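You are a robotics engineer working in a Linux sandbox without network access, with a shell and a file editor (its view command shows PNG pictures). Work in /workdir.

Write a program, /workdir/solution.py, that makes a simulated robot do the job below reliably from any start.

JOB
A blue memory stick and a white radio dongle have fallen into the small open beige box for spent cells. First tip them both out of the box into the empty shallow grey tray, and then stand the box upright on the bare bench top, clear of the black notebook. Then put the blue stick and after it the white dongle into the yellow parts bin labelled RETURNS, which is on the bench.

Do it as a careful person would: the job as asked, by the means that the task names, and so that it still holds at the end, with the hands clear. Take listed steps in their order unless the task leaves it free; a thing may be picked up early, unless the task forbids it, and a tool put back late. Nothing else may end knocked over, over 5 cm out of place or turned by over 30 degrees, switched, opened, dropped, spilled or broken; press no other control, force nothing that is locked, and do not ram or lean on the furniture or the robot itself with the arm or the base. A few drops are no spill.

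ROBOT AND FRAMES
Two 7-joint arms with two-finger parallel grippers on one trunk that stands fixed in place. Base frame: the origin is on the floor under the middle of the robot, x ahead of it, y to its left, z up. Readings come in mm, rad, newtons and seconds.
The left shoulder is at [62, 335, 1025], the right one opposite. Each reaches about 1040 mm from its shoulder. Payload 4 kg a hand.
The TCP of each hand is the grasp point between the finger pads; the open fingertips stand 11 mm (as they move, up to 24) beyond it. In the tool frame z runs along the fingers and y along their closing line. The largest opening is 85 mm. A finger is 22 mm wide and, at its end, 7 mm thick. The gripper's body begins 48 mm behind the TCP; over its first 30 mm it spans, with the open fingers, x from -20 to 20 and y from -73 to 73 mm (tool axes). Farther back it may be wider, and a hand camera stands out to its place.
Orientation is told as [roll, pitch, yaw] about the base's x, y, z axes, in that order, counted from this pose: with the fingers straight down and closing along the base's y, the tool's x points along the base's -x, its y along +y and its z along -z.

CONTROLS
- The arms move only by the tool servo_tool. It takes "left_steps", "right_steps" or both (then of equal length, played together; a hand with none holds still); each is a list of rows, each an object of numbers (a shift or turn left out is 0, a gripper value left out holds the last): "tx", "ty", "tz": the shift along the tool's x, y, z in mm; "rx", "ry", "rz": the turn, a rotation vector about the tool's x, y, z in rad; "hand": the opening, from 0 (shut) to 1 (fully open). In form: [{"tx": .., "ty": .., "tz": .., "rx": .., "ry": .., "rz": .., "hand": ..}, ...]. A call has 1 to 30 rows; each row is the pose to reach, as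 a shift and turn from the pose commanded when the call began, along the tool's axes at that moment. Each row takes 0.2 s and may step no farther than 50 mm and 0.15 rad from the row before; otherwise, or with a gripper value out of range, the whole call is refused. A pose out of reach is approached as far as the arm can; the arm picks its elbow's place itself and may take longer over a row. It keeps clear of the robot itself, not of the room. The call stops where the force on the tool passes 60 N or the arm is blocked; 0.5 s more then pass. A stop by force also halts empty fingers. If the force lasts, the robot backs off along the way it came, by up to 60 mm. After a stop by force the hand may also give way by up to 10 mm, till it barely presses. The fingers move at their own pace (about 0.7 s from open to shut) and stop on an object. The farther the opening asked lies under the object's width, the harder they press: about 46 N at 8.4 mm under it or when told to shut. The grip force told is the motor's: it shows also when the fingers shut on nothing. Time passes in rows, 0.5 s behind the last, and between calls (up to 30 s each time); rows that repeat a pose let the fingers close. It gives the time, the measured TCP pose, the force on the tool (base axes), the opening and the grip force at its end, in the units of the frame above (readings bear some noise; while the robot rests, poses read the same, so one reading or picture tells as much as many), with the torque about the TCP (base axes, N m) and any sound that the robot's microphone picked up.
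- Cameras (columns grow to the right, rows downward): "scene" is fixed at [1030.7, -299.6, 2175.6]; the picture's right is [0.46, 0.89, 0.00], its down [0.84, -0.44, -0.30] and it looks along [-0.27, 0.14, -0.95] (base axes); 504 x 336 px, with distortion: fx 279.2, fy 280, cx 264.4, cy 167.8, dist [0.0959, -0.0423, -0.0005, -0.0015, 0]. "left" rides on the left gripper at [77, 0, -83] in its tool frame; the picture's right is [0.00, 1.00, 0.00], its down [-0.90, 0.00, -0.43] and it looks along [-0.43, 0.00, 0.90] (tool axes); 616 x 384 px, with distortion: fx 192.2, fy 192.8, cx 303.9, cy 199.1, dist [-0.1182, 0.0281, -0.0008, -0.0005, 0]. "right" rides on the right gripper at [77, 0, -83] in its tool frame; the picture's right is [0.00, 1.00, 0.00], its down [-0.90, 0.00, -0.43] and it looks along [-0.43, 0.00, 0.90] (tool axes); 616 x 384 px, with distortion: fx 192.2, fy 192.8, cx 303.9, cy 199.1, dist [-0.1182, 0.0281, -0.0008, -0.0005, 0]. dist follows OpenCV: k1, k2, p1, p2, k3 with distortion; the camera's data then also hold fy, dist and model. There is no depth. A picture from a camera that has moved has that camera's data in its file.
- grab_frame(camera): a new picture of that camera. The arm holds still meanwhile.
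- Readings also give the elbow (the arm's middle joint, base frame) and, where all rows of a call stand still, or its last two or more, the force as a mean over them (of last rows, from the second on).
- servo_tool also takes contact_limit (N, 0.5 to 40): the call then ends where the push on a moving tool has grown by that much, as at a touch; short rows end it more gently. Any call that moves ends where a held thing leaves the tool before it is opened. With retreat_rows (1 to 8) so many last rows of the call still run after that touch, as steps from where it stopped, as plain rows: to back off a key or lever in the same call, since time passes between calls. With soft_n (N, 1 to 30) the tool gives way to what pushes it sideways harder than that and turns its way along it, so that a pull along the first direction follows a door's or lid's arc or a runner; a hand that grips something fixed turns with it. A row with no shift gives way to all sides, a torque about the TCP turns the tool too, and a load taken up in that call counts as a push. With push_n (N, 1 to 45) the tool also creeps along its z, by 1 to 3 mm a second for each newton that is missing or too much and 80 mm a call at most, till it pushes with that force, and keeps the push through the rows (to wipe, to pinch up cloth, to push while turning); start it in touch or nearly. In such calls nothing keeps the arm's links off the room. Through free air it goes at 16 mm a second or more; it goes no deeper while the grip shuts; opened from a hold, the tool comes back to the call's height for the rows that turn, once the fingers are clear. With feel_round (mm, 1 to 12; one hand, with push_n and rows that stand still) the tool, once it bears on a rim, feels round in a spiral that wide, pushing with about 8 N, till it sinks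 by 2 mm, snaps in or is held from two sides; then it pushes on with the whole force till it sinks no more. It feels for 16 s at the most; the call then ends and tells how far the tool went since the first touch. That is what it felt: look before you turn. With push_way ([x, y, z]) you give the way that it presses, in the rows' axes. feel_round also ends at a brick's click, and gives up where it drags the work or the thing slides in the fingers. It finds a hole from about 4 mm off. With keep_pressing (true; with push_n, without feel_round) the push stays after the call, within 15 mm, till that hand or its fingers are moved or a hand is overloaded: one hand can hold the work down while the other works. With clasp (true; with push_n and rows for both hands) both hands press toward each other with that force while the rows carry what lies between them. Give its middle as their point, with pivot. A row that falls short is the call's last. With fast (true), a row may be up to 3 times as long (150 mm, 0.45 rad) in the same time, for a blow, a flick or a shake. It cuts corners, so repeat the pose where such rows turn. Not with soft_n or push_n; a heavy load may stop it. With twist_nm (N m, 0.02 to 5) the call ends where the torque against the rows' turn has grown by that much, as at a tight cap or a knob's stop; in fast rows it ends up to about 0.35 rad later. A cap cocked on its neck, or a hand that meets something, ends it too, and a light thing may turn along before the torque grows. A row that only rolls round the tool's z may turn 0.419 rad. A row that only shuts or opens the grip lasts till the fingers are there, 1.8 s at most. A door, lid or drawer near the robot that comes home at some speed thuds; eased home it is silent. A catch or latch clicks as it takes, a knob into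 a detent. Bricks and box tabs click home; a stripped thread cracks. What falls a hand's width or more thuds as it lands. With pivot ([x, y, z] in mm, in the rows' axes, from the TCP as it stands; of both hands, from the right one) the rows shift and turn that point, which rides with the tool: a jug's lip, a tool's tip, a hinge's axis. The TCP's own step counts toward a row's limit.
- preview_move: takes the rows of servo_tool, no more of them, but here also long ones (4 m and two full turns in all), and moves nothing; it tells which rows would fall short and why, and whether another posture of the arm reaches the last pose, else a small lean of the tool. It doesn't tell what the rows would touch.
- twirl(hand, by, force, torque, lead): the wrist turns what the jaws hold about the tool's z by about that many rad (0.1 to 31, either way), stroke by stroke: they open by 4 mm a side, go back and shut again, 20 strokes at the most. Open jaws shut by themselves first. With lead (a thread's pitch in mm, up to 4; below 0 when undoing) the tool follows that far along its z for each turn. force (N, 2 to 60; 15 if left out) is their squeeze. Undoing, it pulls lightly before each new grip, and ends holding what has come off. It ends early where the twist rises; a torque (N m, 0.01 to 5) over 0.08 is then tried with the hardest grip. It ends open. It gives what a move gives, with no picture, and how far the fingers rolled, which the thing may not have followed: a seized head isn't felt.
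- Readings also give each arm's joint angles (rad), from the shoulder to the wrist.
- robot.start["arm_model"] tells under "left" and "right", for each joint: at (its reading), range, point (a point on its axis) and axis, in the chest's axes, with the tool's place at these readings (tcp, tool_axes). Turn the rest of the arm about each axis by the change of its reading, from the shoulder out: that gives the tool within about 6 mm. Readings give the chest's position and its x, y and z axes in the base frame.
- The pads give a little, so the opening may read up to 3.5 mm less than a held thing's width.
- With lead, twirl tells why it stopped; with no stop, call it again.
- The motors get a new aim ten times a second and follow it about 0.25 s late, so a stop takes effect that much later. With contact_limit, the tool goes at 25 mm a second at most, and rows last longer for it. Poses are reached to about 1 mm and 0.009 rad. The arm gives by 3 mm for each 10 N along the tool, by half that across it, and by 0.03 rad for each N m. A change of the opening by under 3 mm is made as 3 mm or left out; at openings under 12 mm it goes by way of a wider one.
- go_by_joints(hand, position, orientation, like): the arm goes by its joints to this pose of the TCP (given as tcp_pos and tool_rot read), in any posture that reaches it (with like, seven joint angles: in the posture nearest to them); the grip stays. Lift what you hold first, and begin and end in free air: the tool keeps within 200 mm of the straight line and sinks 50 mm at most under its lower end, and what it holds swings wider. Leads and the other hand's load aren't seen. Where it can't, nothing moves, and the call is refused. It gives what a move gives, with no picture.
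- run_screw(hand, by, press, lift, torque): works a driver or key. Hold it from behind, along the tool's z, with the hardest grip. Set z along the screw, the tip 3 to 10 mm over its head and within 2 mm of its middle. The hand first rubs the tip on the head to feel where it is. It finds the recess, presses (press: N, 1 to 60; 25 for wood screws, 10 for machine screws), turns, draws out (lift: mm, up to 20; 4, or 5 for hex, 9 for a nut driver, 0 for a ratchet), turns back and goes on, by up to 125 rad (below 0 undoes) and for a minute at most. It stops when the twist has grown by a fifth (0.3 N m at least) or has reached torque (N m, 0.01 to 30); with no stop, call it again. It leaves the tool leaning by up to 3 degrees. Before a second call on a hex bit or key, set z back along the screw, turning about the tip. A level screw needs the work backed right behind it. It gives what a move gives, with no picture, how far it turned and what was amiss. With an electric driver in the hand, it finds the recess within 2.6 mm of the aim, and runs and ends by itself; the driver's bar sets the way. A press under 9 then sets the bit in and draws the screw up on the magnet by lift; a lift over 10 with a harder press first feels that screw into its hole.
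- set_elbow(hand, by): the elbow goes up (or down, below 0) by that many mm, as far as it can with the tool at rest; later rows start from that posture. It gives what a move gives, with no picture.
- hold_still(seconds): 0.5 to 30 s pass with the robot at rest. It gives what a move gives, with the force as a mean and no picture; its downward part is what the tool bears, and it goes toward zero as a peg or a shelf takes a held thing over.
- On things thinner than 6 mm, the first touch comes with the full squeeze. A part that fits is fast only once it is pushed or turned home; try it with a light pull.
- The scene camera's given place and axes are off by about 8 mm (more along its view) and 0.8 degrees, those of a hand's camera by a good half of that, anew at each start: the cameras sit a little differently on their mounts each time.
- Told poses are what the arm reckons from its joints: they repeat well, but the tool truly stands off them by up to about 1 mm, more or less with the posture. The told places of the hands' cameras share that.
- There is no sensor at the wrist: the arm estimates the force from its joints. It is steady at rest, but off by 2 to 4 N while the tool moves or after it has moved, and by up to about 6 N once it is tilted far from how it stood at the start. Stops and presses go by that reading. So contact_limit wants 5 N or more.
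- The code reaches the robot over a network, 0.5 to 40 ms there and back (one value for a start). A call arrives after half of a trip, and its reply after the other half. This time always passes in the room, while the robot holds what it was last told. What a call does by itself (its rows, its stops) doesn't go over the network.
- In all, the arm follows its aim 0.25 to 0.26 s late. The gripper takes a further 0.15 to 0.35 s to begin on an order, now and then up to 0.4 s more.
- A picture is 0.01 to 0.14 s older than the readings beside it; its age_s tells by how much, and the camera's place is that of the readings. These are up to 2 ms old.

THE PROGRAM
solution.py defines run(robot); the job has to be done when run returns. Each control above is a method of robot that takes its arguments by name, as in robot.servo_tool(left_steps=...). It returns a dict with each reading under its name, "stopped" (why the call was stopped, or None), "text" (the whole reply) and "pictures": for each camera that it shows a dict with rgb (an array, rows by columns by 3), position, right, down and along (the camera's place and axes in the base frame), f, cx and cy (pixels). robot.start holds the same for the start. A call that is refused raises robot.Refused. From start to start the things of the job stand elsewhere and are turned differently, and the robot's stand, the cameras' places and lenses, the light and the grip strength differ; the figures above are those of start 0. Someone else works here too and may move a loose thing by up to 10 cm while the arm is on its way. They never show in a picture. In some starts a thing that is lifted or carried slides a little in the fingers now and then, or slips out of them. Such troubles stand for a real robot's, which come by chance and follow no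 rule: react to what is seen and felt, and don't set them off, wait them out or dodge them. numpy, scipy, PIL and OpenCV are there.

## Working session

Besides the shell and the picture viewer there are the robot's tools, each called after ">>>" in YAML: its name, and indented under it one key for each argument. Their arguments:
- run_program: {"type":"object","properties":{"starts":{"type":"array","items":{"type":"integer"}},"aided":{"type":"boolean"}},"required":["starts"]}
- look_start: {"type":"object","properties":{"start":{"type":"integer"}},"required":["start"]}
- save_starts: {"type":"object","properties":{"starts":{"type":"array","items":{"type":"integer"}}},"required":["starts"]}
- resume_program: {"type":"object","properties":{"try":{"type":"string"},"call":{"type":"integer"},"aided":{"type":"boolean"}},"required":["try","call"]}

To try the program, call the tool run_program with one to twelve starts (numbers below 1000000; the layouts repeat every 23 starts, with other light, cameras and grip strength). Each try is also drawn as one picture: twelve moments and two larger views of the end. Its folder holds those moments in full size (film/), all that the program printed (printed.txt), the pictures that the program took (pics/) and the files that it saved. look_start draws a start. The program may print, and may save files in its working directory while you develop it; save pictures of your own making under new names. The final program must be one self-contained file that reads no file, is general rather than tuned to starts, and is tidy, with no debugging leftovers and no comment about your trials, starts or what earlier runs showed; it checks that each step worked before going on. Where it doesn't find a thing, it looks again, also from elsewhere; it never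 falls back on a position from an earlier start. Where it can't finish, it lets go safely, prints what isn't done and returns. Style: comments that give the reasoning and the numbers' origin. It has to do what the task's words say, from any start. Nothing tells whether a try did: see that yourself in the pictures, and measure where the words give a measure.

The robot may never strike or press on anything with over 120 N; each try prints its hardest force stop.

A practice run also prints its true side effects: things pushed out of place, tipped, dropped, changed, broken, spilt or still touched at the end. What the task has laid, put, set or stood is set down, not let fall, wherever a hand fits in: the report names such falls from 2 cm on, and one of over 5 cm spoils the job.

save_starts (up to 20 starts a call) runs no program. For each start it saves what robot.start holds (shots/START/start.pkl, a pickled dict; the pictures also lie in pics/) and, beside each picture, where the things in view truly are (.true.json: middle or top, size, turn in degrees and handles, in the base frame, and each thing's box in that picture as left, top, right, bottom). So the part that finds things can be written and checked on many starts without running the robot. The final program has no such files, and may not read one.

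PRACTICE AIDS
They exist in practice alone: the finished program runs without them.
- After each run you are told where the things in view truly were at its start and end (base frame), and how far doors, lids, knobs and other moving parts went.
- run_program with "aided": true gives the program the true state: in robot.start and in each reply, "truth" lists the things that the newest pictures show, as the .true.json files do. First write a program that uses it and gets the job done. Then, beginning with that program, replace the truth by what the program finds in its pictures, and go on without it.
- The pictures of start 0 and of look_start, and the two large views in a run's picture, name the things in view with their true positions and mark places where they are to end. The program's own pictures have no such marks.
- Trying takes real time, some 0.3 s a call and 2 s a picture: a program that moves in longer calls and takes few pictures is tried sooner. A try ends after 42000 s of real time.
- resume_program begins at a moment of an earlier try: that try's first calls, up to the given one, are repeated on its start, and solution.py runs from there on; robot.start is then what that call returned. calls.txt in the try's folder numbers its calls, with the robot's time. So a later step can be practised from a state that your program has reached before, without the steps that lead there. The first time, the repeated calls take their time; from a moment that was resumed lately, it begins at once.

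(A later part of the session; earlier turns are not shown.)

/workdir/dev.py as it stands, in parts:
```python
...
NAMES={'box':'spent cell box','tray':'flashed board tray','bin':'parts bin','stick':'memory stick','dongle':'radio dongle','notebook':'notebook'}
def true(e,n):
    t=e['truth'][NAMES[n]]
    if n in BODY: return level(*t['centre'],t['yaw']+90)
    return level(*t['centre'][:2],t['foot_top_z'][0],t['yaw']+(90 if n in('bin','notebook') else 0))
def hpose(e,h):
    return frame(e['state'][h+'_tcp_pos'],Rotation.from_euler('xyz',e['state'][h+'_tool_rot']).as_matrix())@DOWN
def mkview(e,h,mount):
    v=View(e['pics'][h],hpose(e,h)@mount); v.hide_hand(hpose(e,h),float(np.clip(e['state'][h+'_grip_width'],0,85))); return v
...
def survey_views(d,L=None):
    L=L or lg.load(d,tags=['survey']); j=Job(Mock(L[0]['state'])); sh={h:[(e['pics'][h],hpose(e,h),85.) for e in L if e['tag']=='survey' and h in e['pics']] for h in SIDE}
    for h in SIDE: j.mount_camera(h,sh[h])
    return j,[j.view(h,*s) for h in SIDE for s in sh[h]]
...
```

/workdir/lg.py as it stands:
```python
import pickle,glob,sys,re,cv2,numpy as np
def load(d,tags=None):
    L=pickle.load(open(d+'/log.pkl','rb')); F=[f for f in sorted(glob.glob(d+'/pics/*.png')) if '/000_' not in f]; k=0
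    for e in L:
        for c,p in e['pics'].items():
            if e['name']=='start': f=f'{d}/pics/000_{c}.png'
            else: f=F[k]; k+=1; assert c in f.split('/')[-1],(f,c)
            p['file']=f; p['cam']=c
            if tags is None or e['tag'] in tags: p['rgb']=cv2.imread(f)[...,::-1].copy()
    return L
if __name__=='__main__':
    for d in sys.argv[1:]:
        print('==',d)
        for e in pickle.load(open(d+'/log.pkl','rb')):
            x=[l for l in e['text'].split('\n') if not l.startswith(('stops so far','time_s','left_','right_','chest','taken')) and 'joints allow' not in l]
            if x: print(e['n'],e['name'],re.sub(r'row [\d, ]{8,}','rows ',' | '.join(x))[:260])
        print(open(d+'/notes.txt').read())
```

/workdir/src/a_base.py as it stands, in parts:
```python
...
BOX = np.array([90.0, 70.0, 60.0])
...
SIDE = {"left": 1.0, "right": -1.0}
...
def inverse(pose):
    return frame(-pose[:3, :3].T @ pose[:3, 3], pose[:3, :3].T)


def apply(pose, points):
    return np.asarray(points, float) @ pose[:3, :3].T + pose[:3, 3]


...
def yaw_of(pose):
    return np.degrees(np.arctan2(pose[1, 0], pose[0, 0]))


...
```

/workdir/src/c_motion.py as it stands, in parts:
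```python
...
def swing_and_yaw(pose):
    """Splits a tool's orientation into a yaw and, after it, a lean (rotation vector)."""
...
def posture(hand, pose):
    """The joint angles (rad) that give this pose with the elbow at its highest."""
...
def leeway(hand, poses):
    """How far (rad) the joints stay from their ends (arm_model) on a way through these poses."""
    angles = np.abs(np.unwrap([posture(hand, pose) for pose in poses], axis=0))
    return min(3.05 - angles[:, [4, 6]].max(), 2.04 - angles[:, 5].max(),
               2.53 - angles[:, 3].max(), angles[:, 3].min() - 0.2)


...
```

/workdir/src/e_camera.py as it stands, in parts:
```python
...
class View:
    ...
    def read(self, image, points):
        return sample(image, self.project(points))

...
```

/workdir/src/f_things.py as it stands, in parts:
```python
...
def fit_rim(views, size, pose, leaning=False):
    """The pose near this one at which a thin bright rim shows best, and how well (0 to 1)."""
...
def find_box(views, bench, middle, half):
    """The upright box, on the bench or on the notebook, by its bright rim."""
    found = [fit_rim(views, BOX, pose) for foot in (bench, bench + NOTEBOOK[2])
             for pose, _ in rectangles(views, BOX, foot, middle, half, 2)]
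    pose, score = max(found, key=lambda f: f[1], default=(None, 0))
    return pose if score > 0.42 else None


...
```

>>> run_program:
  starts: [26,47,48,49,50,51,52,53,54,55]
  aided: true

```text
start 26: the program ran to its end; ended at 311 s after 168 calls; force stops 0; side effects: none; picture: runs/016_start26/film.png
truly, at the start (base frame, mm): spent cell box middle [480.0, 200.0, 953.0], turned 0.0 degrees; flashed board tray middle [398.0, 31.0, 917.0], turned 20.0 degrees; bench top top [630.0, -90.0, 910.0], turned -90.0 degrees; parts bin middle [428.0, -172.0, 972.0], turned 60.0 degrees; radio dongle middle [476.0, 200.0, 939.0], turned -90.0 degrees; notebook middle [490.0, 210.0, 916.0], turned -90.0 degrees; case lid middle [645.0, -150.0, 945.0], turned -90.0 degrees; field case middle [645.0, -150.0, 927.0], turned -90.0 degrees; pen middle [630.0, 30.0, 915.0], turned -78.0 degrees
truly, at the end (base frame, mm): spent cell box middle [464.0, 396.0, 940.0], turned 15.0 degrees; flashed board tray middle [398.0, 31.0, 917.0], turned 20.0 degrees; bench top top [630.0, -90.0, 910.0], turned -90.0 degrees; memory stick middle [433.0, -160.0, 918.0], turned -71.0 degrees; parts bin middle [428.0, -172.0, 972.0], turned 60.0 degrees; radio dongle middle [450.0, -214.0, 918.0], turned -55.0 degrees; microfibre cloth middle [563.0, 658.0, 921.0], its own corners [[453.0, 751.0, 922.0], [468.0, 554.0, 921.0], [666.0, 568.0, 921.0], [651.0, 765.0, 921.0]], 100% lying open; soldering iron middle [670.0, -571.0, 949.0], turned -90.0 degrees; iron rest middle [670.0, -588.0, 937.0], turned -90.0 degrees; mug middle [750.0, 590.0, 967.0], turned 110.0 degrees; radio board middle [682.0, 442.0, 918.0], turned -88.0 degrees; iron cord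 middle [732.0, -506.0, 917.0]; blank board tray middle [710.0, 405.0, 917.0], turned -90.0 degrees; radio board middle [682.0, 368.0, 918.0], turned -93.0 degrees; radio board middle [739.0, 442.0, 918.0], turned -89.0 degrees
truly, parts that move: flash button slides from 0 (shut) to 2 (open) mm: -0 at the start, -0 to -0 on the way, -0 at the end; analyser switch turns from -12 (shut) to 12 (open) degrees: -12 at the start, -12 to -12 on the way, -12 at the end; start button slides from 0 (shut) to 2 (open) mm: -0 at the start, -0 to -0 on the way, -0 at the end
The job is done.

start 47: the program ran to its end; ended at 330 s after 178 calls; force stops 0; side effects: none; picture: runs/016_start47/film.png
truly, at the start (base frame, mm): spent cell box middle [580.0, 250.0, 953.0], turned 0.0 degrees; flashed board tray middle [519.0, 90.0, 917.0], turned -13.0 degrees; bench top top [730.0, -40.0, 910.0], turned -90.0 degrees; parts bin middle [493.0, -298.0, 972.0], turned -170.0 degrees; radio dongle middle [576.0, 250.0, 939.0], turned -90.0 degrees; notebook middle [590.0, 260.0, 916.0], turned -90.0 degrees
truly, at the end (base frame, mm): spent cell box middle [585.0, 446.0, 940.0], turned -15.0 degrees; flashed board tray middle [518.0, 90.0, 917.0], turned -13.0 degrees; bench top top [730.0, -40.0, 910.0], turned -90.0 degrees; memory stick middle [497.0, -248.0, 918.0], turned -127.0 degrees; parts bin middle [493.0, -298.0, 972.0], turned -170.0 degrees; radio dongle middle [472.0, -301.0, 918.0], turned -54.0 degrees; microfibre cloth middle [663.0, 708.0, 921.0], its own corners [[553.0, 801.0, 922.0], [568.0, 604.0, 921.0], [766.0, 618.0, 921.0], [751.0, 815.0, 921.0]], 100% lying open; soldering iron middle [770.0, -521.0, 949.0],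 turned -90.0 degrees; iron rest middle [770.0, -538.0, 937.0], turned -90.0 degrees
truly, parts that move: flash button slides from 0 (shut) to 2 (open) mm: -0 at the start, -0 to -0 on the way, -0 at the end; sweep button slides from 0 (shut) to 2 (open) mm: -0 at the start, -0 to -0 on the way, -0 at the end; start button slides from 0 (shut) to 2 (open) mm: -0 at the start, -0 to -0 on the way, -0 at the end
Setback: the stick slipped out of the fingers.
The job is done.

start 48: the program ran to its end; ended at 347 s after 180 calls; force stops 0; side effects: none; picture: runs/016_start48/film.png
truly, at the start (base frame, mm): spent cell box middle [530.0, 150.0, 953.0], turned 0.0 degrees; flashed board tray middle [560.0, -24.0, 917.0], turned 140.0 degrees; bench top top [680.0, -140.0, 910.0], turned -90.0 degrees; parts bin middle [553.0, -261.0, 972.0], turned 3.0 degrees; radio dongle middle [526.0, 150.0, 939.0], turned -90.0 degrees; notebook middle [540.0, 160.0, 916.0], turned -90.0 degrees
truly, at the end (base frame, mm): spent cell box middle [559.0, 356.0, 940.0], turned -30.0 degrees; flashed board tray middle [560.0, -24.0, 917.0], turned 140.0 degrees; bench top top [680.0, -140.0, 910.0], turned -90.0 degrees; memory stick middle [586.0, -234.0, 918.0], turned -152.0 degrees; parts bin middle [553.0, -261.0, 972.0], turned 3.0 degrees; radio dongle middle [503.0, -204.0, 918.0], turned 147.0 degrees; microfibre cloth middle [613.0, 608.0, 921.0], its own corners [[503.0, 701.0, 922.0], [518.0, 504.0, 921.0], [716.0, 518.0, 921.0], [701.0, 715.0, 921.0]], 100% lying open; soldering iron middle [720.0, -621.0, 949.0], turned -90.0 degrees; iron rest middle [720.0, -638.0, 937.0], turned -90.0 degrees; iron cord middle [782.0, -556.0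, 917.0]; mug middle [800.0, 540.0, 967.0], turned 110.0 degrees
truly, parts that move: laptop enter key slides from 0 (shut) to 2 (open) mm: -0 at the start, -0 to -0 on the way, -0 at the end; laptop backspace key slides from 0 (shut) to 2 (open) mm: -0 at the start, -0 to -0 on the way, -0 at the end; laptop delete key slides from 0 (shut) to 2 (open) mm: -0 at the start, -0 to -0 on the way, -0 at the end; flash button slides from 0 (shut) to 2 (open) mm: -0 at the start, -0 to -0 on the way, -0 at the end; sweep button slides from 0 (shut) to 2 (open) mm: -0 at the start, -0 to -0 on the way, -0 at the end; analyser switch turns from -12 (shut) to 12 (open) degrees: -12 at the start, -12 to -12 on the way, -12 at the end; start button slides from 0 (shut) to 2 (open) mm: -0 at the start, -0 to -0 on the way, -0 at the end; mode dial turns from -55 (shut) to 55 (open) degrees: -55 at the start, -55 to -55 on the way, -55 at the end
Setback: the dongle slipped out of the fingers.
The job is done.

start 49: the program ran to its end; ended at 400 s after 235 calls; force stops 0; side effects: none; picture: runs/016_start49/film.png
truly, at the start (base frame, mm): spent cell box middle [480.0, 200.0, 953.0], turned 0.0 degrees; flashed board tray middle [398.0, 31.0, 917.0], turned 20.0 degrees; bench top top [630.0, -90.0, 910.0], turned -90.0 degrees; parts bin middle [428.0, -172.0, 972.0], turned 60.0 degrees; radio dongle middle [476.0, 200.0, 939.0], turned -90.0 degrees; notebook middle [490.0, 210.0, 916.0], turned -90.0 degrees; case lid middle [645.0, -150.0, 945.0], turned -90.0 degrees; field case middle [645.0, -150.0, 927.0], turned -90.0 degrees; pen middle [630.0, 30.0, 915.0], turned -78.0 degrees
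truly, at the end (base frame, mm): spent cell box middle [448.0, 396.0, 940.0], turned 16.0 degrees; flashed board tray middle [399.0, 31.0, 917.0], turned 20.0 degrees; bench top top [630.0, -90.0, 910.0], turned -90.0 degrees; memory stick middle [447.0, -193.0, 918.0], turned -115.0 degrees; parts bin middle [427.0, -208.0, 973.0], turned 39.0 degrees; radio dongle middle [358.0, 47.0, 918.0], turned 113.0 degrees; microfibre cloth middle [563.0, 658.0, 921.0], its own corners [[453.0, 751.0, 922.0], [468.0, 554.0, 921.0], [666.0, 568.0, 921.0], [651.0, 765.0, 921.0]], 100% lying open; soldering iron middle [670.0, -571.0, 949.0], turned -90.0 degrees; iron rest middle [670.0, -588.0, 937.0], turned -90.0 degrees; mug middle [750.0, 590.0, 967.0], turned 110.0 degrees; radio board middle [682.0, 442.0, 918.0], turned -88.0 degrees; iron cord middle [732.0, -506.0, 917.0]; blank board tray middle [710.0, 405.0, 917.0], turned -90.0 degrees; radio board middle [682.0, 368.0, 918.0], turned -93.0 degrees; radio board middle [739.0, 442.0, 918.0], turned -89.0 degrees
truly, parts that move: flash button slides from 0 (shut) to 2 (open) mm: -0 at the start, -0 to -0 on the way, -0 at the end; start button slides from 0 (shut) to 2 (open) mm: -0 at the start, -0 to -0 on the way, -0 at the end; analyser switch turns from -12 (shut) to 12 (open) degrees: -12 at the start, -12 to -12 on the way, -12 at the end; sweep button slides from 0 (shut) to 2 (open) mm: -0 at the start, -0 to -0 on the way, -0 at the end
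Stopped: the fingers have no room at the dongle. Not done: put the dongle into the bin.

start 50: the program ran to its end; ended at 320 s after 167 calls; force stops 0; side effects: none; picture: runs/016_start50/film.png
truly, at the start (base frame, mm): spent cell box middle [530.0, 250.0, 953.0], turned 0.0 degrees; flashed board tray middle [530.0, 83.0, 917.0], turned -98.0 degrees; bench top top [680.0, -40.0, 910.0], turned -90.0 degrees; parts bin middle [489.0, -125.0, 972.0], turned -113.0 degrees; radio dongle middle [526.0, 250.0, 939.0], turned -90.0 degrees; notebook middle [540.0, 260.0, 916.0], turned -90.0 degrees; case lid middle [695.0, -100.0, 945.0], turned -90.0 degrees; field case middle [695.0, -100.0, 927.0], turned -90.0 degrees
truly, at the end (base frame, mm): spent cell box middle [534.0, 447.0, 940.0], turned -29.0 degrees; flashed board tray middle [530.0, 80.0, 917.0], turned -98.0 degrees; bench top top [680.0, -40.0, 910.0], turned -90.0 degrees; memory stick middle [467.0, -76.0, 918.0], turned -138.0 degrees; parts bin middle [489.0, -125.0, 972.0], turned -113.0 degrees; radio dongle middle [484.0, -145.0, 918.0], turned -48.0 degrees; microfibre cloth middle [613.0, 708.0, 921.0], its own corners [[503.0, 801.0, 922.0], [518.0, 604.0, 921.0], [716.0, 618.0, 921.0], [701.0, 815.0, 921.0]], 100% lying open; soldering iron middle [720.0, -521.0, 949.0], turned -90.0 degrees; iron rest middle [720.0, -538.0, 937.0], turned -90.0 degrees; radio board middle [732.0, 492.0, 918.0], turned -88.0 degrees; mug middle [800.0, 640.0, 967.0], turned 110.0 degrees; radio board middle [732.0, 418.0, 918.0], turned -93.0 degrees
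truly, parts that move: flash button slides from 0 (shut) to 2 (open) mm: -0 at the start, -0 to -0 on the way, -0 at the end; sweep button slides from 0 (shut) to 2 (open) mm: -0 at the start, -0 to -0 on the way, -0 at the end; start button slides from 0 (shut) to 2 (open) mm: -0 at the start, -0 to -0 on the way, -0 at the end; analyser switch turns from -12 (shut) to 12 (open) degrees: -12 at the start, -12 to -12 on the way, -12 at the end; mode dial turns from -55 (shut) to 55 (open) degrees: -55 at the start, -55 to -55 on the way, -55 at the end
The job is done.

start 51: the program ran to its end; ended at 316 s after 168 calls; force stops 0; side effects: none; picture: runs/016_start51/film.png
truly, at the start (base frame, mm): spent cell box middle [530.0, 200.0, 953.0], turned 0.0 degrees; flashed board tray middle [578.0, -31.0, 917.0], turned -14.0 degrees; bench top top [680.0, -90.0, 910.0], turned -90.0 degrees; parts bin middle [460.0, -375.0, 972.0], turned 26.0 degrees; radio dongle middle [526.0, 200.0, 939.0], turned -90.0 degrees; notebook middle [540.0, 210.0, 916.0], turned -90.0 degrees; case lid middle [695.0, -150.0, 945.0], turned -90.0 degrees
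truly, at the end (base frame, mm): spent cell box middle [534.0, 396.0, 940.0], turned -30.0 degrees; flashed board tray middle [578.0, -31.0, 917.0], turned -14.0 degrees; bench top top [680.0, -90.0, 910.0], turned -90.0 degrees; memory stick middle [424.0, -343.0, 918.0], turned 76.0 degrees; parts bin middle [460.0, -375.0, 972.0], turned 26.0 degrees; radio dongle middle [471.0, -440.0, 918.0], turned 156.0 degrees; microfibre cloth middle [613.0, 658.0, 921.0], its own corners [[503.0, 751.0, 922.0], [518.0, 554.0, 921.0], [716.0, 568.0, 921.0], [701.0, 765.0, 921.0]], 100% lying open; soldering iron middle [720.0, -571.0, 949.0], turned -90.0 degrees; iron rest middle [720.0, -588.0, 937.0], turned -90.0 degrees; mug middle [800.0, 590.0, 967.0], turned 110.0 degrees; radio board middle [732.0, 442.0, 918.0], turned -88.0 degrees; iron cord middle [782.0, -506.0, 917.0]
truly, parts that move: flash button slides from 0 (shut) to 2 (open) mm: -0 at the start, -0 to -0 on the way, -0 at the end; sweep button slides from 0 (shut) to 2 (open) mm: -0 at the start, -0 to -0 on the way, -0 at the end; analyser switch turns from -12 (shut) to 12 (open) degrees: -12 at the start, -12 to -12 on the way, -12 at the end; start button slides from 0 (shut) to 2 (open) mm: -0 at the start, -0 to -0 on the way, -0 at the end; calibration button slides from 0 (shut) to 2 (open) mm: -0 at the start, -0 to -0 on the way, -0 at the end
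The job is done.

start 52: the program ran to its end; ended at 243 s after 123 calls; force stops 0; side effects: none; picture: runs/016_start52/film.png
truly, at the start (base frame, mm): spent cell box middle [480.0, 200.0, 953.0], turned 0.0 degrees; flashed board tray middle [530.0, -42.0, 917.0], turned 95.0 degrees; bench top top [630.0, -90.0, 910.0], turned -90.0 degrees; parts bin middle [441.0, -273.0, 972.0], turned 64.0 degrees; radio dongle middle [476.0, 200.0, 939.0], turned -90.0 degrees; notebook middle [490.0, 210.0, 916.0], turned -90.0 degrees; case lid middle [645.0, -150.0, 945.0], turned -90.0 degrees; field case middle [645.0, -150.0, 927.0], turned -90.0 degrees; pen middle [630.0, 30.0, 915.0], turned -78.0 degrees
truly, at the end (base frame, mm): spent cell box middle [504.0, 84.0, 946.0], turned -13.0 degrees; flashed board tray middle [530.0, -42.0, 917.0], turned 95.0 degrees; bench top top [630.0, -90.0, 910.0], turned -90.0 degrees; parts bin middle [441.0, -273.0, 972.0], turned 64.0 degrees; radio dongle middle [498.0, 65.0, 929.0], turned -103.0 degrees; microfibre cloth middle [563.0, 658.0, 921.0], its own corners [[453.0, 751.0, 922.0], [468.0, 554.0, 921.0], [666.0, 568.0, 921.0], [651.0, 765.0, 921.0]], 100% lying open; soldering iron middle [670.0, -571.0, 949.0], turned -90.0 degrees; iron rest middle [670.0, -588.0, 937.0], turned -90.0 degrees; mug middle [750.0, 590.0, 967.0], turned 110.0 degrees; radio board middle [682.0, 442.0, 918.0], turned -88.0 degrees; iron cord middle [732.0, -506.0, 917.0]; blank board tray middle [710.0, 405.0, 917.0], turned -90.0 degrees; radio board middle [682.0, 368.0, 918.0], turned -93.0 degrees; radio board middle [739.0, 442.0, 918.0], turned -89.0 degrees
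truly, parts that move: flash button slides from 0 (shut) to 2 (open) mm: -0 at the start, -0 to -0 on the way, -0 at the end; start button slides from 0 (shut) to 2 (open) mm: -0 at the start, -0 to -0 on the way, -0 at the end
Setback: the box slipped out of the fingers.
Setback: the box is no longer where it was.
Setback: the box is no longer where it was.
Setback: the box is no longer where it was.
Setback: the box is no longer where it was.
Setback: the box is no longer where it was.
Stopped: six tries at it have failed. Not done: tip stick and dongle into the tray; stand the box on the bare bench; put the stick into the bin; put the dongle into the bin.

start 53: the program ran to its end; ended at 326 s after 177 calls; force stops 0; side effects: none; picture: runs/016_start53/film.png
truly, at the start (base frame, mm): spent cell box middle [480.0, 250.0, 953.0], turned 0.0 degrees; flashed board tray middle [511.0, 2.0, 917.0], turned -145.0 degrees; bench top top [630.0, -40.0, 910.0], turned -90.0 degrees; parts bin middle [446.0, -203.0, 972.0], turned -94.0 degrees; radio dongle middle [476.0, 250.0, 939.0], turned -90.0 degrees; notebook middle [490.0, 260.0, 916.0], turned -90.0 degrees; case lid middle [645.0, -100.0, 945.0], turned -90.0 degrees; field case middle [645.0, -100.0, 927.0], turned -90.0 degrees; pen middle [630.0, 80.0, 915.0], turned -78.0 degrees
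truly, at the end (base frame, mm): spent cell box middle [503.0, 445.0, 940.0], turned -30.0 degrees; flashed board tray middle [511.0, 2.0, 917.0], turned -145.0 degrees; bench top top [630.0, -40.0, 910.0], turned -90.0 degrees; memory stick middle [433.0, -255.0, 923.0], turned 163.0 degrees; parts bin middle [446.0, -203.0, 972.0], turned -94.0 degrees; radio dongle middle [497.0, -182.0, 918.0], turned 137.0 degrees; microfibre cloth middle [563.0, 708.0, 921.0], its own corners [[453.0, 801.0, 922.0], [468.0, 604.0, 921.0], [666.0, 618.0, 921.0], [651.0, 815.0, 921.0]], 100% lying open; soldering iron middle [670.0, -521.0, 949.0], turned -90.0 degrees; iron rest middle [670.0, -538.0, 937.0], turned -90.0 degrees; radio board middle [682.0, 492.0, 918.0], turned -88.0 degrees; mug middle [750.0, 640.0, 967.0], turned 110.0 degrees; radio board middle [682.0, 418.0, 918.0], turned -93.0 degrees; blank board tray middle [710.0, 455.0, 917.0], turned -90.0 degrees; radio board middle [739.0, 492.0, 918.0], turned -89.0 degrees; iron cord middle [732.0, -456.0, 917.0]; notebook middle [490.0, 260.0, 916.0], turned -90.0 degrees
truly, parts that move: flash button slides from 0 (shut) to 2 (open) mm: -0 at the start, -0 to -0 on the way, -0 at the end; sweep button slides from 0 (shut) to 2 (open) mm: -0 at the start, -0 to -0 on the way, -0 at the end; analyser switch turns from -12 (shut) to 12 (open) degrees: -12 at the start, -12 to -12 on the way, -12 at the end; start button slides from 0 (shut) to 2 (open) mm: -0 at the start, -0 to -0 on the way, -0 at the end; mode dial turns from -55 (shut) to 55 (open) degrees: -55 at the start, -55 to -55 on the way, -55 at the end
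Setback: the stick slipped out of the fingers.
The job is done.

start 54: the program ran to its end; ended at 225 s after 277 calls; force stops 0; side effects: none; picture: runs/016_start54/film.png
truly, at the start (base frame, mm): spent cell box middle [480.0, 200.0, 953.0], turned 0.0 degrees; flashed board tray middle [425.0, -103.0, 917.0], turned -49.0 degrees; bench top top [630.0, -90.0, 910.0], turned -90.0 degrees; parts bin middle [441.0, -365.0, 972.0], turned 143.0 degrees; radio dongle middle [476.0, 200.0, 939.0], turned -90.0 degrees; notebook middle [490.0, 210.0, 916.0], turned -90.0 degrees; case lid middle [645.0, -150.0, 945.0], turned -90.0 degrees; field case middle [645.0, -150.0, 927.0], turned -90.0 degrees; pen middle [630.0, 30.0, 915.0], turned -78.0 degrees
truly, at the end (base frame, mm): spent cell box middle [458.0, 363.0, 940.0], turned 45.0 degrees; flashed board tray middle [425.0, -103.0, 917.0], turned -49.0 degrees; bench top top [630.0, -90.0, 910.0], turned -90.0 degrees; memory stick middle [429.0, -73.0, 918.0], turned 76.0 degrees; parts bin middle [441.0, -365.0, 972.0], turned 143.0 degrees; radio dongle middle [420.0, -109.0, 918.0], turned 55.0 degrees; microfibre cloth middle [563.0, 658.0, 921.0], its own corners [[453.0, 751.0, 922.0], [468.0, 554.0, 921.0], [666.0, 568.0, 921.0], [651.0, 765.0, 921.0]], 100% lying open; soldering iron middle [670.0, -571.0, 949.0], turned -90.0 degrees; iron rest middle [670.0, -588.0, 937.0], turned -90.0 degrees; mug middle [750.0, 590.0, 967.0], turned 110.0 degrees; radio board middle [682.0, 442.0, 918.0], turned -88.0 degrees; iron cord middle [732.0, -506.0, 917.0]; blank board tray middle [710.0, 405.0, 917.0], turned -90.0 degrees; radio board middle [682.0, 368.0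, 918.0], turned -93.0 degrees; radio board middle [739.0, 442.0, 918.0], turned -89.0 degrees
truly, parts that move: flash button slides from 0 (shut) to 2 (open) mm: -0 at the start, -0 to -0 on the way, -0 at the end
Setback: the left arm fell short of its aim.
Setback: the left hand finds no bare place for the box.
Setback: the left hand finds no bare place for the box.
Setback: the left hand finds no bare place for the box.
Setback: the left hand finds no bare place for the box.
Setback: the left hand finds no bare place for the box.
Stopped: six tries at it have failed. Not done: stand the box on the bare bench; put the stick into the bin; put the dongle into the bin.

start 55: the program ran to its end; ended at 313 s after 167 calls; force stops 0; side effects: none; picture: runs/016_start55/film.png
truly, at the start (base frame, mm): spent cell box middle [480.0, 150.0, 953.0], turned 0.0 degrees; flashed board tray middle [412.0, -52.0, 917.0], turned -118.0 degrees; bench top top [630.0, -140.0, 910.0], turned -90.0 degrees; memory stick middle [478.0, 150.0, 931.0], turned -90.0 degrees; parts bin middle [446.0, -484.0, 972.0], turned 23.0 degrees; radio dongle middle [476.0, 150.0, 939.0], turned -90.0 degrees; notebook middle [490.0, 160.0, 916.0], turned -90.0 degrees; case lid middle [645.0, -200.0, 945.0], turned -90.0 degrees; field case middle [645.0, -200.0, 927.0], turned -90.0 degrees
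truly, at the end (base frame, mm): spent cell box middle [482.0, 362.0, 940.0], turned -45.0 degrees; flashed board tray middle [412.0, -52.0, 917.0], turned -118.0 degrees; bench top top [630.0, -140.0, 910.0], turned -90.0 degrees; memory stick middle [400.0, -476.0, 918.0], turned -2.0 degrees; parts bin middle [446.0, -484.0, 972.0], turned 23.0 degrees; radio dongle middle [473.0, -474.0, 918.0], turned 88.0 degrees; microfibre cloth middle [563.0, 608.0, 921.0], its own corners [[453.0, 701.0, 922.0], [468.0, 504.0, 921.0], [666.0, 518.0, 921.0], [651.0, 715.0, 921.0]], 100% lying open; soldering iron middle [670.0, -621.0, 949.0], turned -90.0 degrees; iron rest middle [670.0, -638.0, 937.0], turned -90.0 degrees; mug middle [750.0, 540.0, 967.0], turned 110.0 degrees; iron cord middle [732.0, -556.0, 917.0]; radio board middle [682.0, 392.0, 918.0], turned -88.0 degrees
truly, parts that move: laptop enter key slides from 0 (shut) to 2 (open) mm: -0 at the start, -0 to -0 on the way, -0 at the end; laptop backspace key slides from 0 (shut) to 2 (open) mm: -0 at the start, -0 to -0 on the way, -0 at the end; laptop delete key slides from 0 (shut) to 2 (open) mm: -0 at the start, -0 to -0 on the way, -0 at the end; sweep button slides from 0 (shut) to 2 (open) mm: -0 at the start, -0 to -0 on the way, -0 at the end; start button slides from 0 (shut) to 2 (open) mm: -0 at the start, -0 to -0 on the way, -0 at the end; analyser switch turns from -12 (shut) to 12 (open) degrees: -12 at the start, -12 to -12 on the way, -12 at the end
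The job is done.
```

```bash
cd /workdir && python3 lg.py runs/016_start49 | cut -c1-200 | tail -75; python3 lg.py runs/016_start52 | cut -c1-200 | tail -32
```

```text
[41] grasp right -50 0
[42] pre 0.64 2.92
[46] held 0.87 2.58 [-0.68, -0.53, -0.25] -0.67
[51] see tray [0.14, 0.25, 1.07] -0.04
[51] binfit 93600.0 0.4 0.05
[52] held 0.79 4.57 [0.99, -0.39, -0.05] 0.15
[52] plans right 32 0.02
[54] pour 200.0 38 0.04 [-0.0, 0.0] 0.52
[55] held 0.88 0.53 [-0.57, 0.0, -0.3] 0.07
[57] held 0.87 0.69 [-0.08, -0.84, -0.59] 0.23
[59] held 0.81 0.5 [0.09, -0.5, -0.57] -0.29
[61] held 0.77 0.94 [0.24, 0.01, -0.24] 0.18
[63] held 0.77 0.78 [-0.11, 0.11, 0.16] 0.05
[65] held 0.79 1.09 [0.64, 0.22, 0.54] 0.09
[75] see tray [0.59, 0.63, 0.96] 0.28
[75] stick strength 0.56
[75] dongle strength 0.71
[75] see stick [0.06, 0.26, 0.75] slope/roll [0.0, -0.0] [914.0, 922.0]
[75] see dongle [0.41, -0.11, 0.39] slope/roll [-2.0, -1.0] [914.0, 923.0]
[75] landed stick [37.58, 29.94, 8.26] -7.2
[75] landed dongle [35.74, -29.66, 7.89] 2.7
[76] held 0.81 0.5 [0.04, -0.05, -0.56] 0.41
[79] upright 15
[81] spot [448.11, 396.24, 909.96] 15.0 239
[82] held 0.81 2.09 [-1.27, -0.78, -0.34] 0.7
[83] down True 0.63
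[92] see box [0.11, 0.43, -0.56] 0.24
[99] see bin [-0.15, 0.4, -0.04] 0.91
[109] see tray [0.63, 0.42, 0.5] 0.42
[109] stick strength 0.56
[109] dongle strength 0.72
[109] see stick [0.28, -0.28, -0.47] slope/roll [0.0, 0.0] [914.0, 922.0]
[109] see dongle [1.28, -0.25, -0.84] slope/roll [-0.0, -1.0] [914.0, 923.0]
[125] see tray [0.85, -0.11, 0.75] 0.19
[125] stick strength 0.56
[125] dongle strength 0.73
[125] see stick [1.01, 0.26, -0.24] slope/roll [0.0, -0.0] [914.0, 922.0]
[125] see dongle [1.06, -0.22, -0.25] slope/roll [-1.0, -1.0] [914.0, 923.0]
[141] see tray [-0.04, 0.1, 0.72] 0.22
[141] stick strength 0.56
[141] dongle strength 0.75
[141] see stick [-0.01, -0.34, -0.39] slope/roll [-0.0, -0.0] [914.0, 922.0]
[141] see dongle [0.21, 0.19, -0.63] slope/roll [-0.0, -0.0] [914.0, 923.0]
[144] pinch stick 0 5.05 1.33 44.0 40.0
[147] closed 36.5 40.0 19.9
[150] place 9.18 [0.0, -30.0, 34.14, -0.25, 0.16, 2.0]
[151] binfit 20921.0 0.74 0.59
[153] down -0.6
[161] stick strength 0.42
[161] dongle strength 0.03
[161] see stick [-0.43, -0.88, 3.37] slope/roll [0.0, 38.0] [914.0, 922.0]
[161] SEE dongle none [357.0, 48.0, 918.0]
[166] see bin [0.02, -0.29, -0.28] 0.63
[176] see tray [-0.37, 0.05, 0.65] 0.01
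[176] stick strength 0.0
[176] dongle strength 0.7
[176] SEE stick none [447.0, -193.0, 918.0]
[176] see dongle [-0.31, 0.06, -0.01] slope/roll [-2.0, -2.0] [914.0, 923.0]
[192] see tray [0.56, 0.57, 1.06] 0.19
[192] stick strength 0.0
[192] dongle strength 0.69
[192] SEE stick none [447.0, -193.0, 918.0]
[192] see dongle [0.07, 0.1, 0.08] slope/roll [-0.0, -2.0] [914.0, 923.0]
[208] see tray [0.68, 0.57, 0.89] 0.29
[208] stick strength 0.0
[208] dongle strength 0.7
[208] SEE stick none [447.0, -193.0, 918.0]
[208] see dongle [0.54, 0.15, -0.35] slope/roll [-0.0, -1.0] [914.0, 923.0]
[224] see tray [1.12, 0.65, 0.95] 0.3
[224] stick strength 0.0
[224] dongle strength 0.69
[224] SEE stick none [447.0, -193.0, 918.0]
[224] see dongle [0.47, -0.3, -0.21] slope/roll [-0.0, -2.0] [914.0, 923.0]
cpu 59

[55] see box [-2.23, -5.65, 5.58] 0.6
[55] plans left 18 26.83
[55] plans right 6 46.39
[61] grasp left -50 180
[62] pre 0.33 5.55
[62] SETBACK the box is no longer where it was
[69] see box [-2.17, -5.96, 5.31] 0.29
[69] plans left 18 26.83
[69] plans right 6 46.39
[75] grasp left -50 180
[76] pre 0.33 3.96
[76] SETBACK the box is no longer where it was
[83] see box [-2.5, -5.75, 5.12] 0.25
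[83] plans left 18 26.83
[83] plans right 6 46.39
[89] grasp left -50 180
[90] pre 0.33 4.28
[90] SETBACK the box is no longer where it was
[97] see box [-2.52, -5.72, 5.45] 0.83
[97] plans left 18 26.83
[97] plans right 6 46.39
[103] grasp left -50 180
[104] pre 0.32 4.68
[104] SETBACK the box is no longer where it was
[111] see box [-2.36, -5.81, 4.89] 0.19
[111] plans left 18 26.83
[111] plans right 6 46.39
[117] grasp left -50 180
[118] pre 0.31 8.11
[118] SETBACK the box is no longer where it was
cpu 24
```

View /workdir/runs/016_start52/film.png

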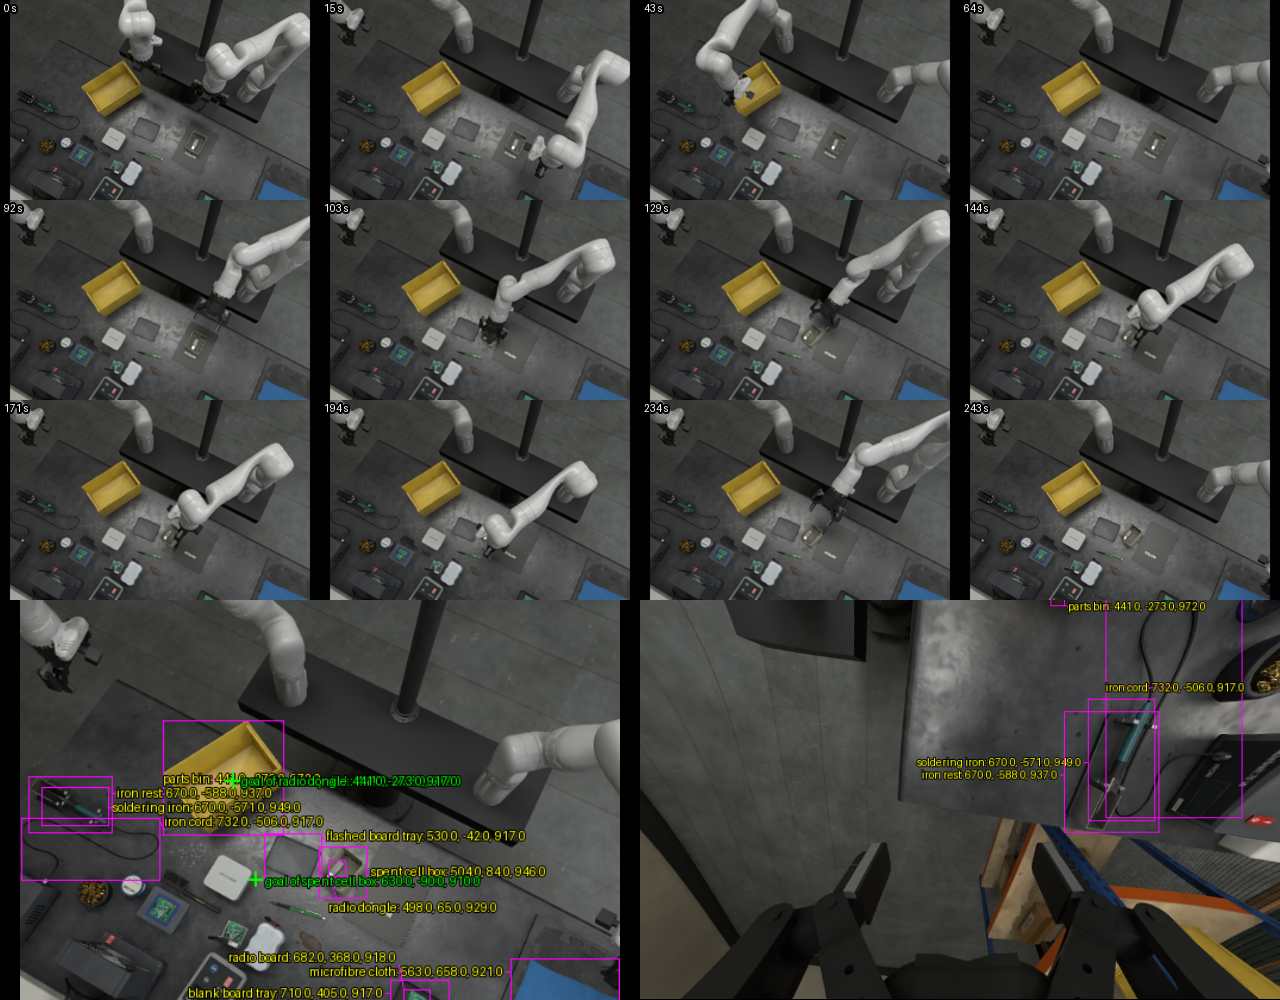

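```bash
cd /workdir && python3 lg.py runs/016_start52 | cut -c1-200 | sed -n 1,22p; python3 lg.py runs/016_start54 | cut -c1-230 | grep -v "^\[" | head -12;  python3 lg.py runs/016_start54 | cut -c1-230 | grep -A8 landed | tail -12; sed -n 72,84p runs/016_start54/calls.txt | cut -c1-200
cat > /tmp/ln.py <<'E'
from dev import *
for d in ['runs/016_start52','runs/013_start35','runs/015_start44','runs/015_start45','runs/016_start47','runs/016_start48']:
    L=lg.load(d,tags=['survey','box','boxpre']); j,_=survey_views(d,L)
    es=[e for e in L if e['tag']=='box' and e['pics'] and e['name']=='grab_frame']
    for a,b in list(zip(es[::2],es[1::2]))[:4]:
        h=list(a['pics'])[0]
        if h not in b['pics']: continue
        V=[mkview(e,h,j.mounts[h]) for e in (a,b)]; t=b['truth'][NAMES['box']]
        p=find_box(V,910,np.array(t['centre'][:2]),np.array([140,140]))
        if p is None: print(d,a['n'],'none'); continue
        _,s0=fit_rim(V,BOX,p); q,s1=fit_rim(V,BOX,p,True)
        print(d[5:],a['n'],'true tilt',t['tilt'],'up %.2f'%s0,apply(p,[0,0,30])-t['centre'],'lean %.2f'%s1,apply(q,[0,0,30])-t['centre'],np.degrees(np.arccos(q[2,2])).round(1))
E
python3 - < /tmp/ln.py
```

```text
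== runs/016_start52
48 servo_tool stopped in row 5 (left hand): the held thing left the tool; the commanded pose is now the measured one
[30] mount left 0.51
[30] mount right 0.59
[30] see tray [0.11, 0.48, 1.4] 0.15
[30] see bin [-0.17, -0.35, 0.4] 0.8
[30] see box [0.49, -1.04, -0.37] -0.48
[30] see notebook [0.49, -1.04, 0.4] 0.0
[35] see box [-0.61, -1.96, 0.21] 0.14
[35] plans left 18 26.83
[35] plans right 6 46.39
[41] grasp left -50 0
[42] pre 0.61 5.66
[46] held 0.73 2.23 [-2.08, -1.59, -0.5] 0.56
[48] slip box [509.49, 81.22, 964.74] 22.78 61.2
[48] SETBACK the box slipped out of the fingers
[55] see box [-2.23, -5.65, 5.58] 0.6
[55] plans left 18 26.83
[55] plans right 6 46.39
[61] grasp left -50 180
[62] pre 0.33 5.55
[62] SETBACK the box is no longer where it was
== runs/016_start54
82 servo_tool left hand out of reach, approached as far as the arm can: row 19 (row 19: joint 6, 7 at its end (1 is at the shoulder); short by 8.0 mm and 0.122 rad)
84 preview_move left hand would fall short: rows (row 1: joint 6, 7 at its end (1 is at the shoulder); short by 5.0 mm and 0.087 rad; another posture of the arm reaches the last pose)
85 preview_move left hand would fall short: rows (row 1: joint 6, 7 at its end (1 is at the shoulder); short by 2.0 mm and 0.105 rad; another posture of the arm reaches the last pose)
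86 preview_move left hand would fall short: rows (row 1: joint 6, 7 at its end (1 is at the shoulder); short by 17.0 mm and 0.0 rad; another posture of the arm reaches the last pose)
87 preview_move left hand would fall short: rows (row 1: joint 6, 7 at its end (1 is at the shoulder); short by 24.0 mm and 0.0 rad; another posture of the arm reaches the last pose)
88 preview_move left hand would fall short: rows (row 1: joint 6, 7 at its end (1 is at the shoulder); short by 7.0 mm and 0.087 rad; another posture of the arm reaches the last pose)
89 preview_move left hand would fall short: rows (row 1: joint 6, 7 at its end (1 is at the shoulder); short by 3.0 mm and 0.087 rad; another posture of the arm reaches the last pose)
90 preview_move left hand would fall short: rows (row 1: joint 6, 7 at its end (1 is at the shoulder); short by 17.0 mm and 0.0 rad; another posture of the arm reaches the last pose)
91 preview_move left hand would fall short: rows (row 1: joint 6, 7 at its end (1 is at the shoulder); short by 24.0 mm and 0.0 rad; another posture of the arm reaches the last pose)
92 preview_move left hand would fall short: rows (row 1: joint 6, 7 at its end (1 is at the shoulder); short by 3.0 mm and 0.07 rad; another posture of the arm reaches the last pose)
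93 preview_move left hand would fall short: rows (row 1: joint 6, 7 at its end (1 is at the shoulder); short by 1.0 mm and 0.07 rad; another posture of the arm reaches the last pose)
[75] landed stick [16.35, -25.48, 9.48] 26.05
[75] landed dongle [-0.33, 7.16, 8.46] 4.68
[76] held 0.65 1.1 [-0.15, -0.44, -2.57] 4.0
[79] upright -45
[82] SETBACK the left arm fell short of its aim
[83] held 0.69 2.5 [0.7, -0.82, -0.36] -0.25
[106] upright 45
[138] SETBACK the left hand finds no bare place for the box
[139] held 0.77 7.05 [-0.49, -0.03, 0.86] -0.47
[171] SETBACK the left hand finds no bare place for the box
72 132.8 s servo_tool
73 132.8 s grab_frame
74 134.1 s servo_tool
75 134.2 s grab_frame
76 138.8 s grab_frame
77 139.8 s preview_move
78 146.5 s servo_tool
79 147.6 s servo_tool
80 147.8 s preview_move
81 154.9 s servo_tool
82 162.3 s servo_tool
83 162.4 s grab_frame
84 163.5 s preview_move
016_start52 33 true tilt 0 up 0.98 [-0.37 -2.12 -0.25] lean 0.98 [-0.9  -2.68  0.36] 1.8
016_start52 53 true tilt 11 up 0.84 [-2.2  -5.64 -0.47] lean 0.93 [-1.35 -2.53  0.41] 7.8
016_start52 67 true tilt 11 up 0.84 [-2.21 -5.98 -0.77] lean 0.93 [-1.26 -2.24  0.35] 9.2
016_start52 81 true tilt 11 up 0.84 [-2.48 -5.72 -0.92] lean 0.93 [-1.63 -2.34  0.22] 8.3
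013_start35 33 true tilt 0 up 0.95 [ 1.22 -0.64  0.44] lean 0.95 [ 1.19 -0.88  0.52] 0.6
013_start35 83 true tilt 9 up 0.58 [ 1.06  3.31 -2.82] lean 0.89 [ 0.05 -0.63  0.83] 9.1
013_start35 90 true tilt 9 up 0.84 [ 0.43  3.03 -3.01] lean 0.95 [ 0.18 -0.51  0.86] 8.8
013_start35 114 true tilt 0 up 0.93 [-0.25 -0.38  0.62] lean 0.93 [-0.54 -0.62  0.76] 1.3
015_start44 33 true tilt 0 up 0.97 [-0.19  0.36 -0.89] lean 0.97 [-0.43  0.49 -0.91] 0.6
015_start44 83 true tilt 0 up 0.92 [-0.76 -0.03  0.14] lean 0.93 [-0.8   0.68 -0.32] 1.8
015_start44 107 true tilt 0 up 0.94 [-0.99  0.27 -0.75] lean 0.94 [-1.27  0.25 -0.6 ] 1.0
015_start45 33 true tilt 0 up 0.98 [ 0.17 -0.32 -0.3 ] lean 0.98 [ 0.06 -0.57 -0.19] 0.5
015_start45 84 true tilt 9 up 0.71 [-0.58  2.53 -4.39] lean 0.95 [-0.84 -0.78 -0.53] 8.9
015_start45 108 true tilt 0 up 0.96 [-0.6  -0.21  0.16] lean 0.96 [-0.89 -0.72 -0.05] 1.7
016_start47 33 true tilt 0 up 0.97 [-0.45 -0.46 -0.57] lean 0.97 [-0.55 -0.4  -0.66] 0.3
016_start47 90 true tilt 0 up 0.97 [-1.12 -1.23 -0.21] lean 0.97 [-1.12 -0.99 -0.34] 0.7
016_start48 33 true tilt 0 up 0.98 [-0.16  0.13 -0.42] lean 0.98 [-0.1   0.18 -0.21] 0.3
016_start48 93 true tilt 0 up 0.96 [-0.38 -0.32  0.33] lean 0.96 [-0.71 -0.46  0.43] 0.9
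```

```bash
cd /workdir && cat > /tmp/j.py <<'E'
from dev import *
L=lg.load('runs/016_start54',tags=[])
for e in L:
    if e['n'] in (74,78,79,81,82) and 'state' in e:
        p=hpose(e,'left'); print(e['n'],p[:3,3],swing_and_yaw(p)[1].round(),np.array(e['state']['left_joint angles']),posture('left',p),leeway('left',[p]).round(2),e['state']['left_elbow'])
print(open('runs/016_start54/notes.txt').read().count('upright'))
L=lg.load('runs/016_start49',tags=[]); last=None
for e in L:
    if 'seen' in e and 'parts bin' in e['seen']:
        c=e['seen']['parts bin']['centre']
        if c!=last: print(e['n'],e['name'],e['tag'],c,e['state']['time_s'],e['state']['left_tcp_pos'],e['state']['right_tcp_pos']); last=c
e=[e for e in L if e['n']==192][0]
print(apply(inverse(true(e,'tray')),true(e,'dongle')[:3,3]), yaw_of(true(e,'dongle'))-yaw_of(true(e,'tray')))
for e in L:
    if 176<=e['n']<=186 and 'state' in e: print(e['n'],e['name'],e['opts'],e['stopped'],e['state']['right_tcp_pos'],e['state']['right_force'],e['state']['right_grip_width'])
E
python3 - < /tmp/j.py; grep -h upright runs/016*/notes.txt | tr '\n' ' '; python3 lg.py runs/016_start49 | grep -v '^\[' | cut -c1-200 | head
```

```text
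74 [ 445.5  -15.7 1056.7] 123.0 [ 0.6   0.52 -0.23  1.14  0.12  1.49  0.19] [0.74 0.51 0.   1.14 0.   1.49 0.26] 0.55 [235.4, 216.1, 1390.0]
78 [435.6  -9.3 997.4] -35.0 [ 0.59  0.17 -0.11  2.22  0.78 -0.08  2.25] [ 0.71  0.17  0.    2.22 -2.35  0.08 -0.92] 0.31 [120.0, 295.9, 1440.1]
79 [434.8  -9.5 994.1] -45.0 [ 0.84  0.17  0.18  2.29  0.52 -0.21  2.69] [ 0.71  0.18  0.    2.28 -2.86  0.19 -0.22] 0.19 [112.1, 278.9, 1438.8]
81 [ 431.5  227.2 1032.3] 156.0 [-0.65 -0.03 -0.33  2.34  1.91 -0.82 -1.51] [-0.29 -0.05  0.    2.36 -1.24  0.79  1.62] 0.17 [43.8, 325.0, 1444.8]
82 [ 429.4  374.6 1033. ] -81.0 [ 0.31  0.76  1.81  2.19  1.95 -2.05 -3.06] [-0.8   0.13  0.    2.17 -1.    1.14 -0.34] 0.36 [343.1, 254.1, 1327.0]
2
0 start  [428.0, -172.0, 972.0] 0.0 [340.9, 159.1, 1226.0] [356.9, -118.5, 1249.8]
87 go_by_joints held [427.0, -208.0, 973.0] 173.2 [419.6, 620.0, 1159.7] [419.4, -620.1, 1160.8]
[-33.06  29.06   8.  ] -177.0
176 grab_frame {'camera': 'right'} None [369.1, 115.3, 966.3] [0.0, 0.6, -0.8] 85.2
177 servo_tool {} None [368.7, 115.3, 966.4] [0.2, 0.3, -0.9] 0.0
179 servo_tool {} None [356.3, 49.1, 962.6] [-0.5, 1.3, 0.0] 0.0
180 servo_tool {'contact_limit': 7.0} stopped in row 20 (right hand): the force on the tool changed by as much as was asked; the commanded pose now lies on the row's line, as far along as the tool got [356.9, 48.0, 947.0] [-0.9, 0.8, 1.5] 0.0
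181 servo_tool {'contact_limit': 12.0} None [373.9, 41.6, 946.9] [0.3, 0.2, -0.1] 0.0
182 servo_tool {} None [373.8, 41.4, 981.8] [0.0, 1.4, -0.8] 0.0
183 servo_tool {} None [373.5, 41.4, 981.5] [-0.9, 1.1, 0.0] 85.2
185 servo_tool {} None [414.4, 38.1, 966.8] [-0.6, 0.2, 1.4] 85.2
186 grab_frame {'camera': 'right'} None [414.4, 38.1, 966.8] [-0.6, 0.2, 1.4] 85.2
[79] upright 15 [79] upright -30 [80] upright -15 [79] upright 15 [79] upright -30 [78] upright 0 [79] upright -45 [106] upright 45 [78] upright -45 == runs/016_start49
83 servo_tool stopped in row 23 (right hand): the force on the tool changed by as much as was asked; the commanded pose now lies on the row's line, as far along as the tool got
85 servo_tool right hand out of reach, approached as far as the arm can: row 7 (row 7: the arm would meet the other arm; short by 12.0 mm and 0.0 rad)
86 servo_tool right hand out of reach, approached as far as the arm can: row 1 (row 1: the arm would meet the other arm; short by 30.0 mm and 0.0 rad)
113 servo_tool stopped in row 19 (right hand): the force on the tool changed by as much as was asked; the commanded pose now lies on the row's line, as far along as the tool got
129 servo_tool stopped in row 22 (right hand): the force on the tool changed by as much as was asked; the commanded pose now lies on the row's line, as far along as the tool got
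153 servo_tool stopped in row 19 (right hand): the force on the tool changed by as much as was asked; the commanded pose now lies on the row's line, as far along as the tool got
180 servo_tool stopped in row 20 (right hand): the force on the tool changed by as much as was asked; the commanded pose now lies on the row's line, as far along as the tool got
196 servo_tool stopped in row 21 (right hand): the force on the tool changed by as much as was asked; the commanded pose now lies on the row's line, as far along as the tool got
212 servo_tool stopped in row 20 (right hand): the force on the tool changed by as much as was asked; the commanded pose now lies on the row's line, as far along as the tool got
```

```bash
cd /workdir && cat > /tmp/j.py <<'E'
from dev import *
for r in ('49','26'):
  L=lg.load('runs/016_start'+r,tags=[])
  for e in L:
    if 82<=e['n']<=88 and 'state' in e: print(r,e['n'],e['name'],e['state']['right_tcp_pos'],e['state']['right_elbow'],e['state']['right_force'],e['seen'].get('parts bin',{}).get('centre'),e['stopped'] and e['stopped'][:30])
print()
for d in sorted(glob.glob('runs/01[56]_*')):
    L=pickle.load(open(d+'/log.pkl','rb'))
    m=min((e['state'][h+'_joint angles'][5],e['n']) for e in L if 'state' in e for h in SIDE)
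    print(d[-2:],m,end='; ')
E
python3 - < /tmp/j.py; ls runs/016_start49/film
```

```text
49 82 grab_frame [430.5, 391.9, 983.8] [183.0, 20.1, 1224.1] [0.2, -0.9, 1.1] [428.0, -172.0, 972.0] None
49 83 servo_tool [430.7, 391.3, 949.1] [185.0, 21.9, 1218.1] [0.5, 1.3, 3.3] [428.0, -172.0, 972.0] stopped in row 23 (right hand)
49 84 servo_tool [430.7, 391.3, 949.0] [185.0, 21.9, 1218.1] [0.3, 1.1, 3.0] [428.0, -172.0, 972.0] None
49 85 servo_tool [396.1, 381.2, 999.5] [165.9, 9.0, 1251.1] [1.5, 0.6, -0.7] [428.0, -172.0, 972.0] None
49 86 servo_tool [396.2, 381.3, 999.1] [165.9, 9.0, 1251.1] [1.5, 0.7, -0.7] [428.0, -172.0, 972.0] None
49 87 go_by_joints [419.4, -620.1, 1160.8] [173.0, -431.1, 1417.0] [1.8, 0.3, -1.0] [427.0, -208.0, 973.0] None
26 82 grab_frame [448.4, 391.0, 983.2] [189.8, 19.0, 1220.1] [0.8, 0.0, 1.0] [428.0, -172.0, 972.0] None
26 83 servo_tool [448.1, 392.0, 948.5] [191.9, 24.1, 1211.0] [0.8, -0.6, 1.9] [428.0, -172.0, 972.0] stopped in row 24 (right hand)
26 84 servo_tool [446.8, 391.3, 947.4] [191.9, 23.0, 1212.0] [2.0, -0.4, 0.8] [428.0, -172.0, 972.0] None
26 85 servo_tool [405.7, 380.3, 1007.3] [169.1, 8.1, 1251.0] [1.3, -1.4, 1.0] [428.0, -172.0, 972.0] None
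26 86 servo_tool [403.1, 363.1, 1150.9] [149.9, -3.0, 1273.9] [1.5, -0.4, -0.4] [428.0, -172.0, 972.0] None
26 87 go_by_joints [419.5, -620.4, 1160.1] [172.9, -431.0, 1417.2] [-0.1, -0.4, -0.4] [428.0, -172.0, 972.0] None

26 (0.909, 80); 38 (0.436, 45); 39 (0.586, 45); 40 (0.52, 45); 41 (0.201, 62); 42 (0.504, 60); 43 (0.524, 45); 44 (0.304, 41); 45 (0.319, 104); 46 (0.363, 45); 26 (0.707, 122); 47 (0.276, 41); 48 (-0.216, 61); 49 (0.789, 153); 50 (-0.216, 79); 51 (0.15, 60); 52 (0.487, 75); 53 (0.291, 41); 54 (-2.049, 82); 55 (-0.211, 78); 00_0s.png
01_22s.png
02_64s.png
03_93s.png
04_112s.png
05_135s.png
06_175s.png
07_206s.png
08_245s.png
09_288s.png
10_358s.png
11_400s.png
```

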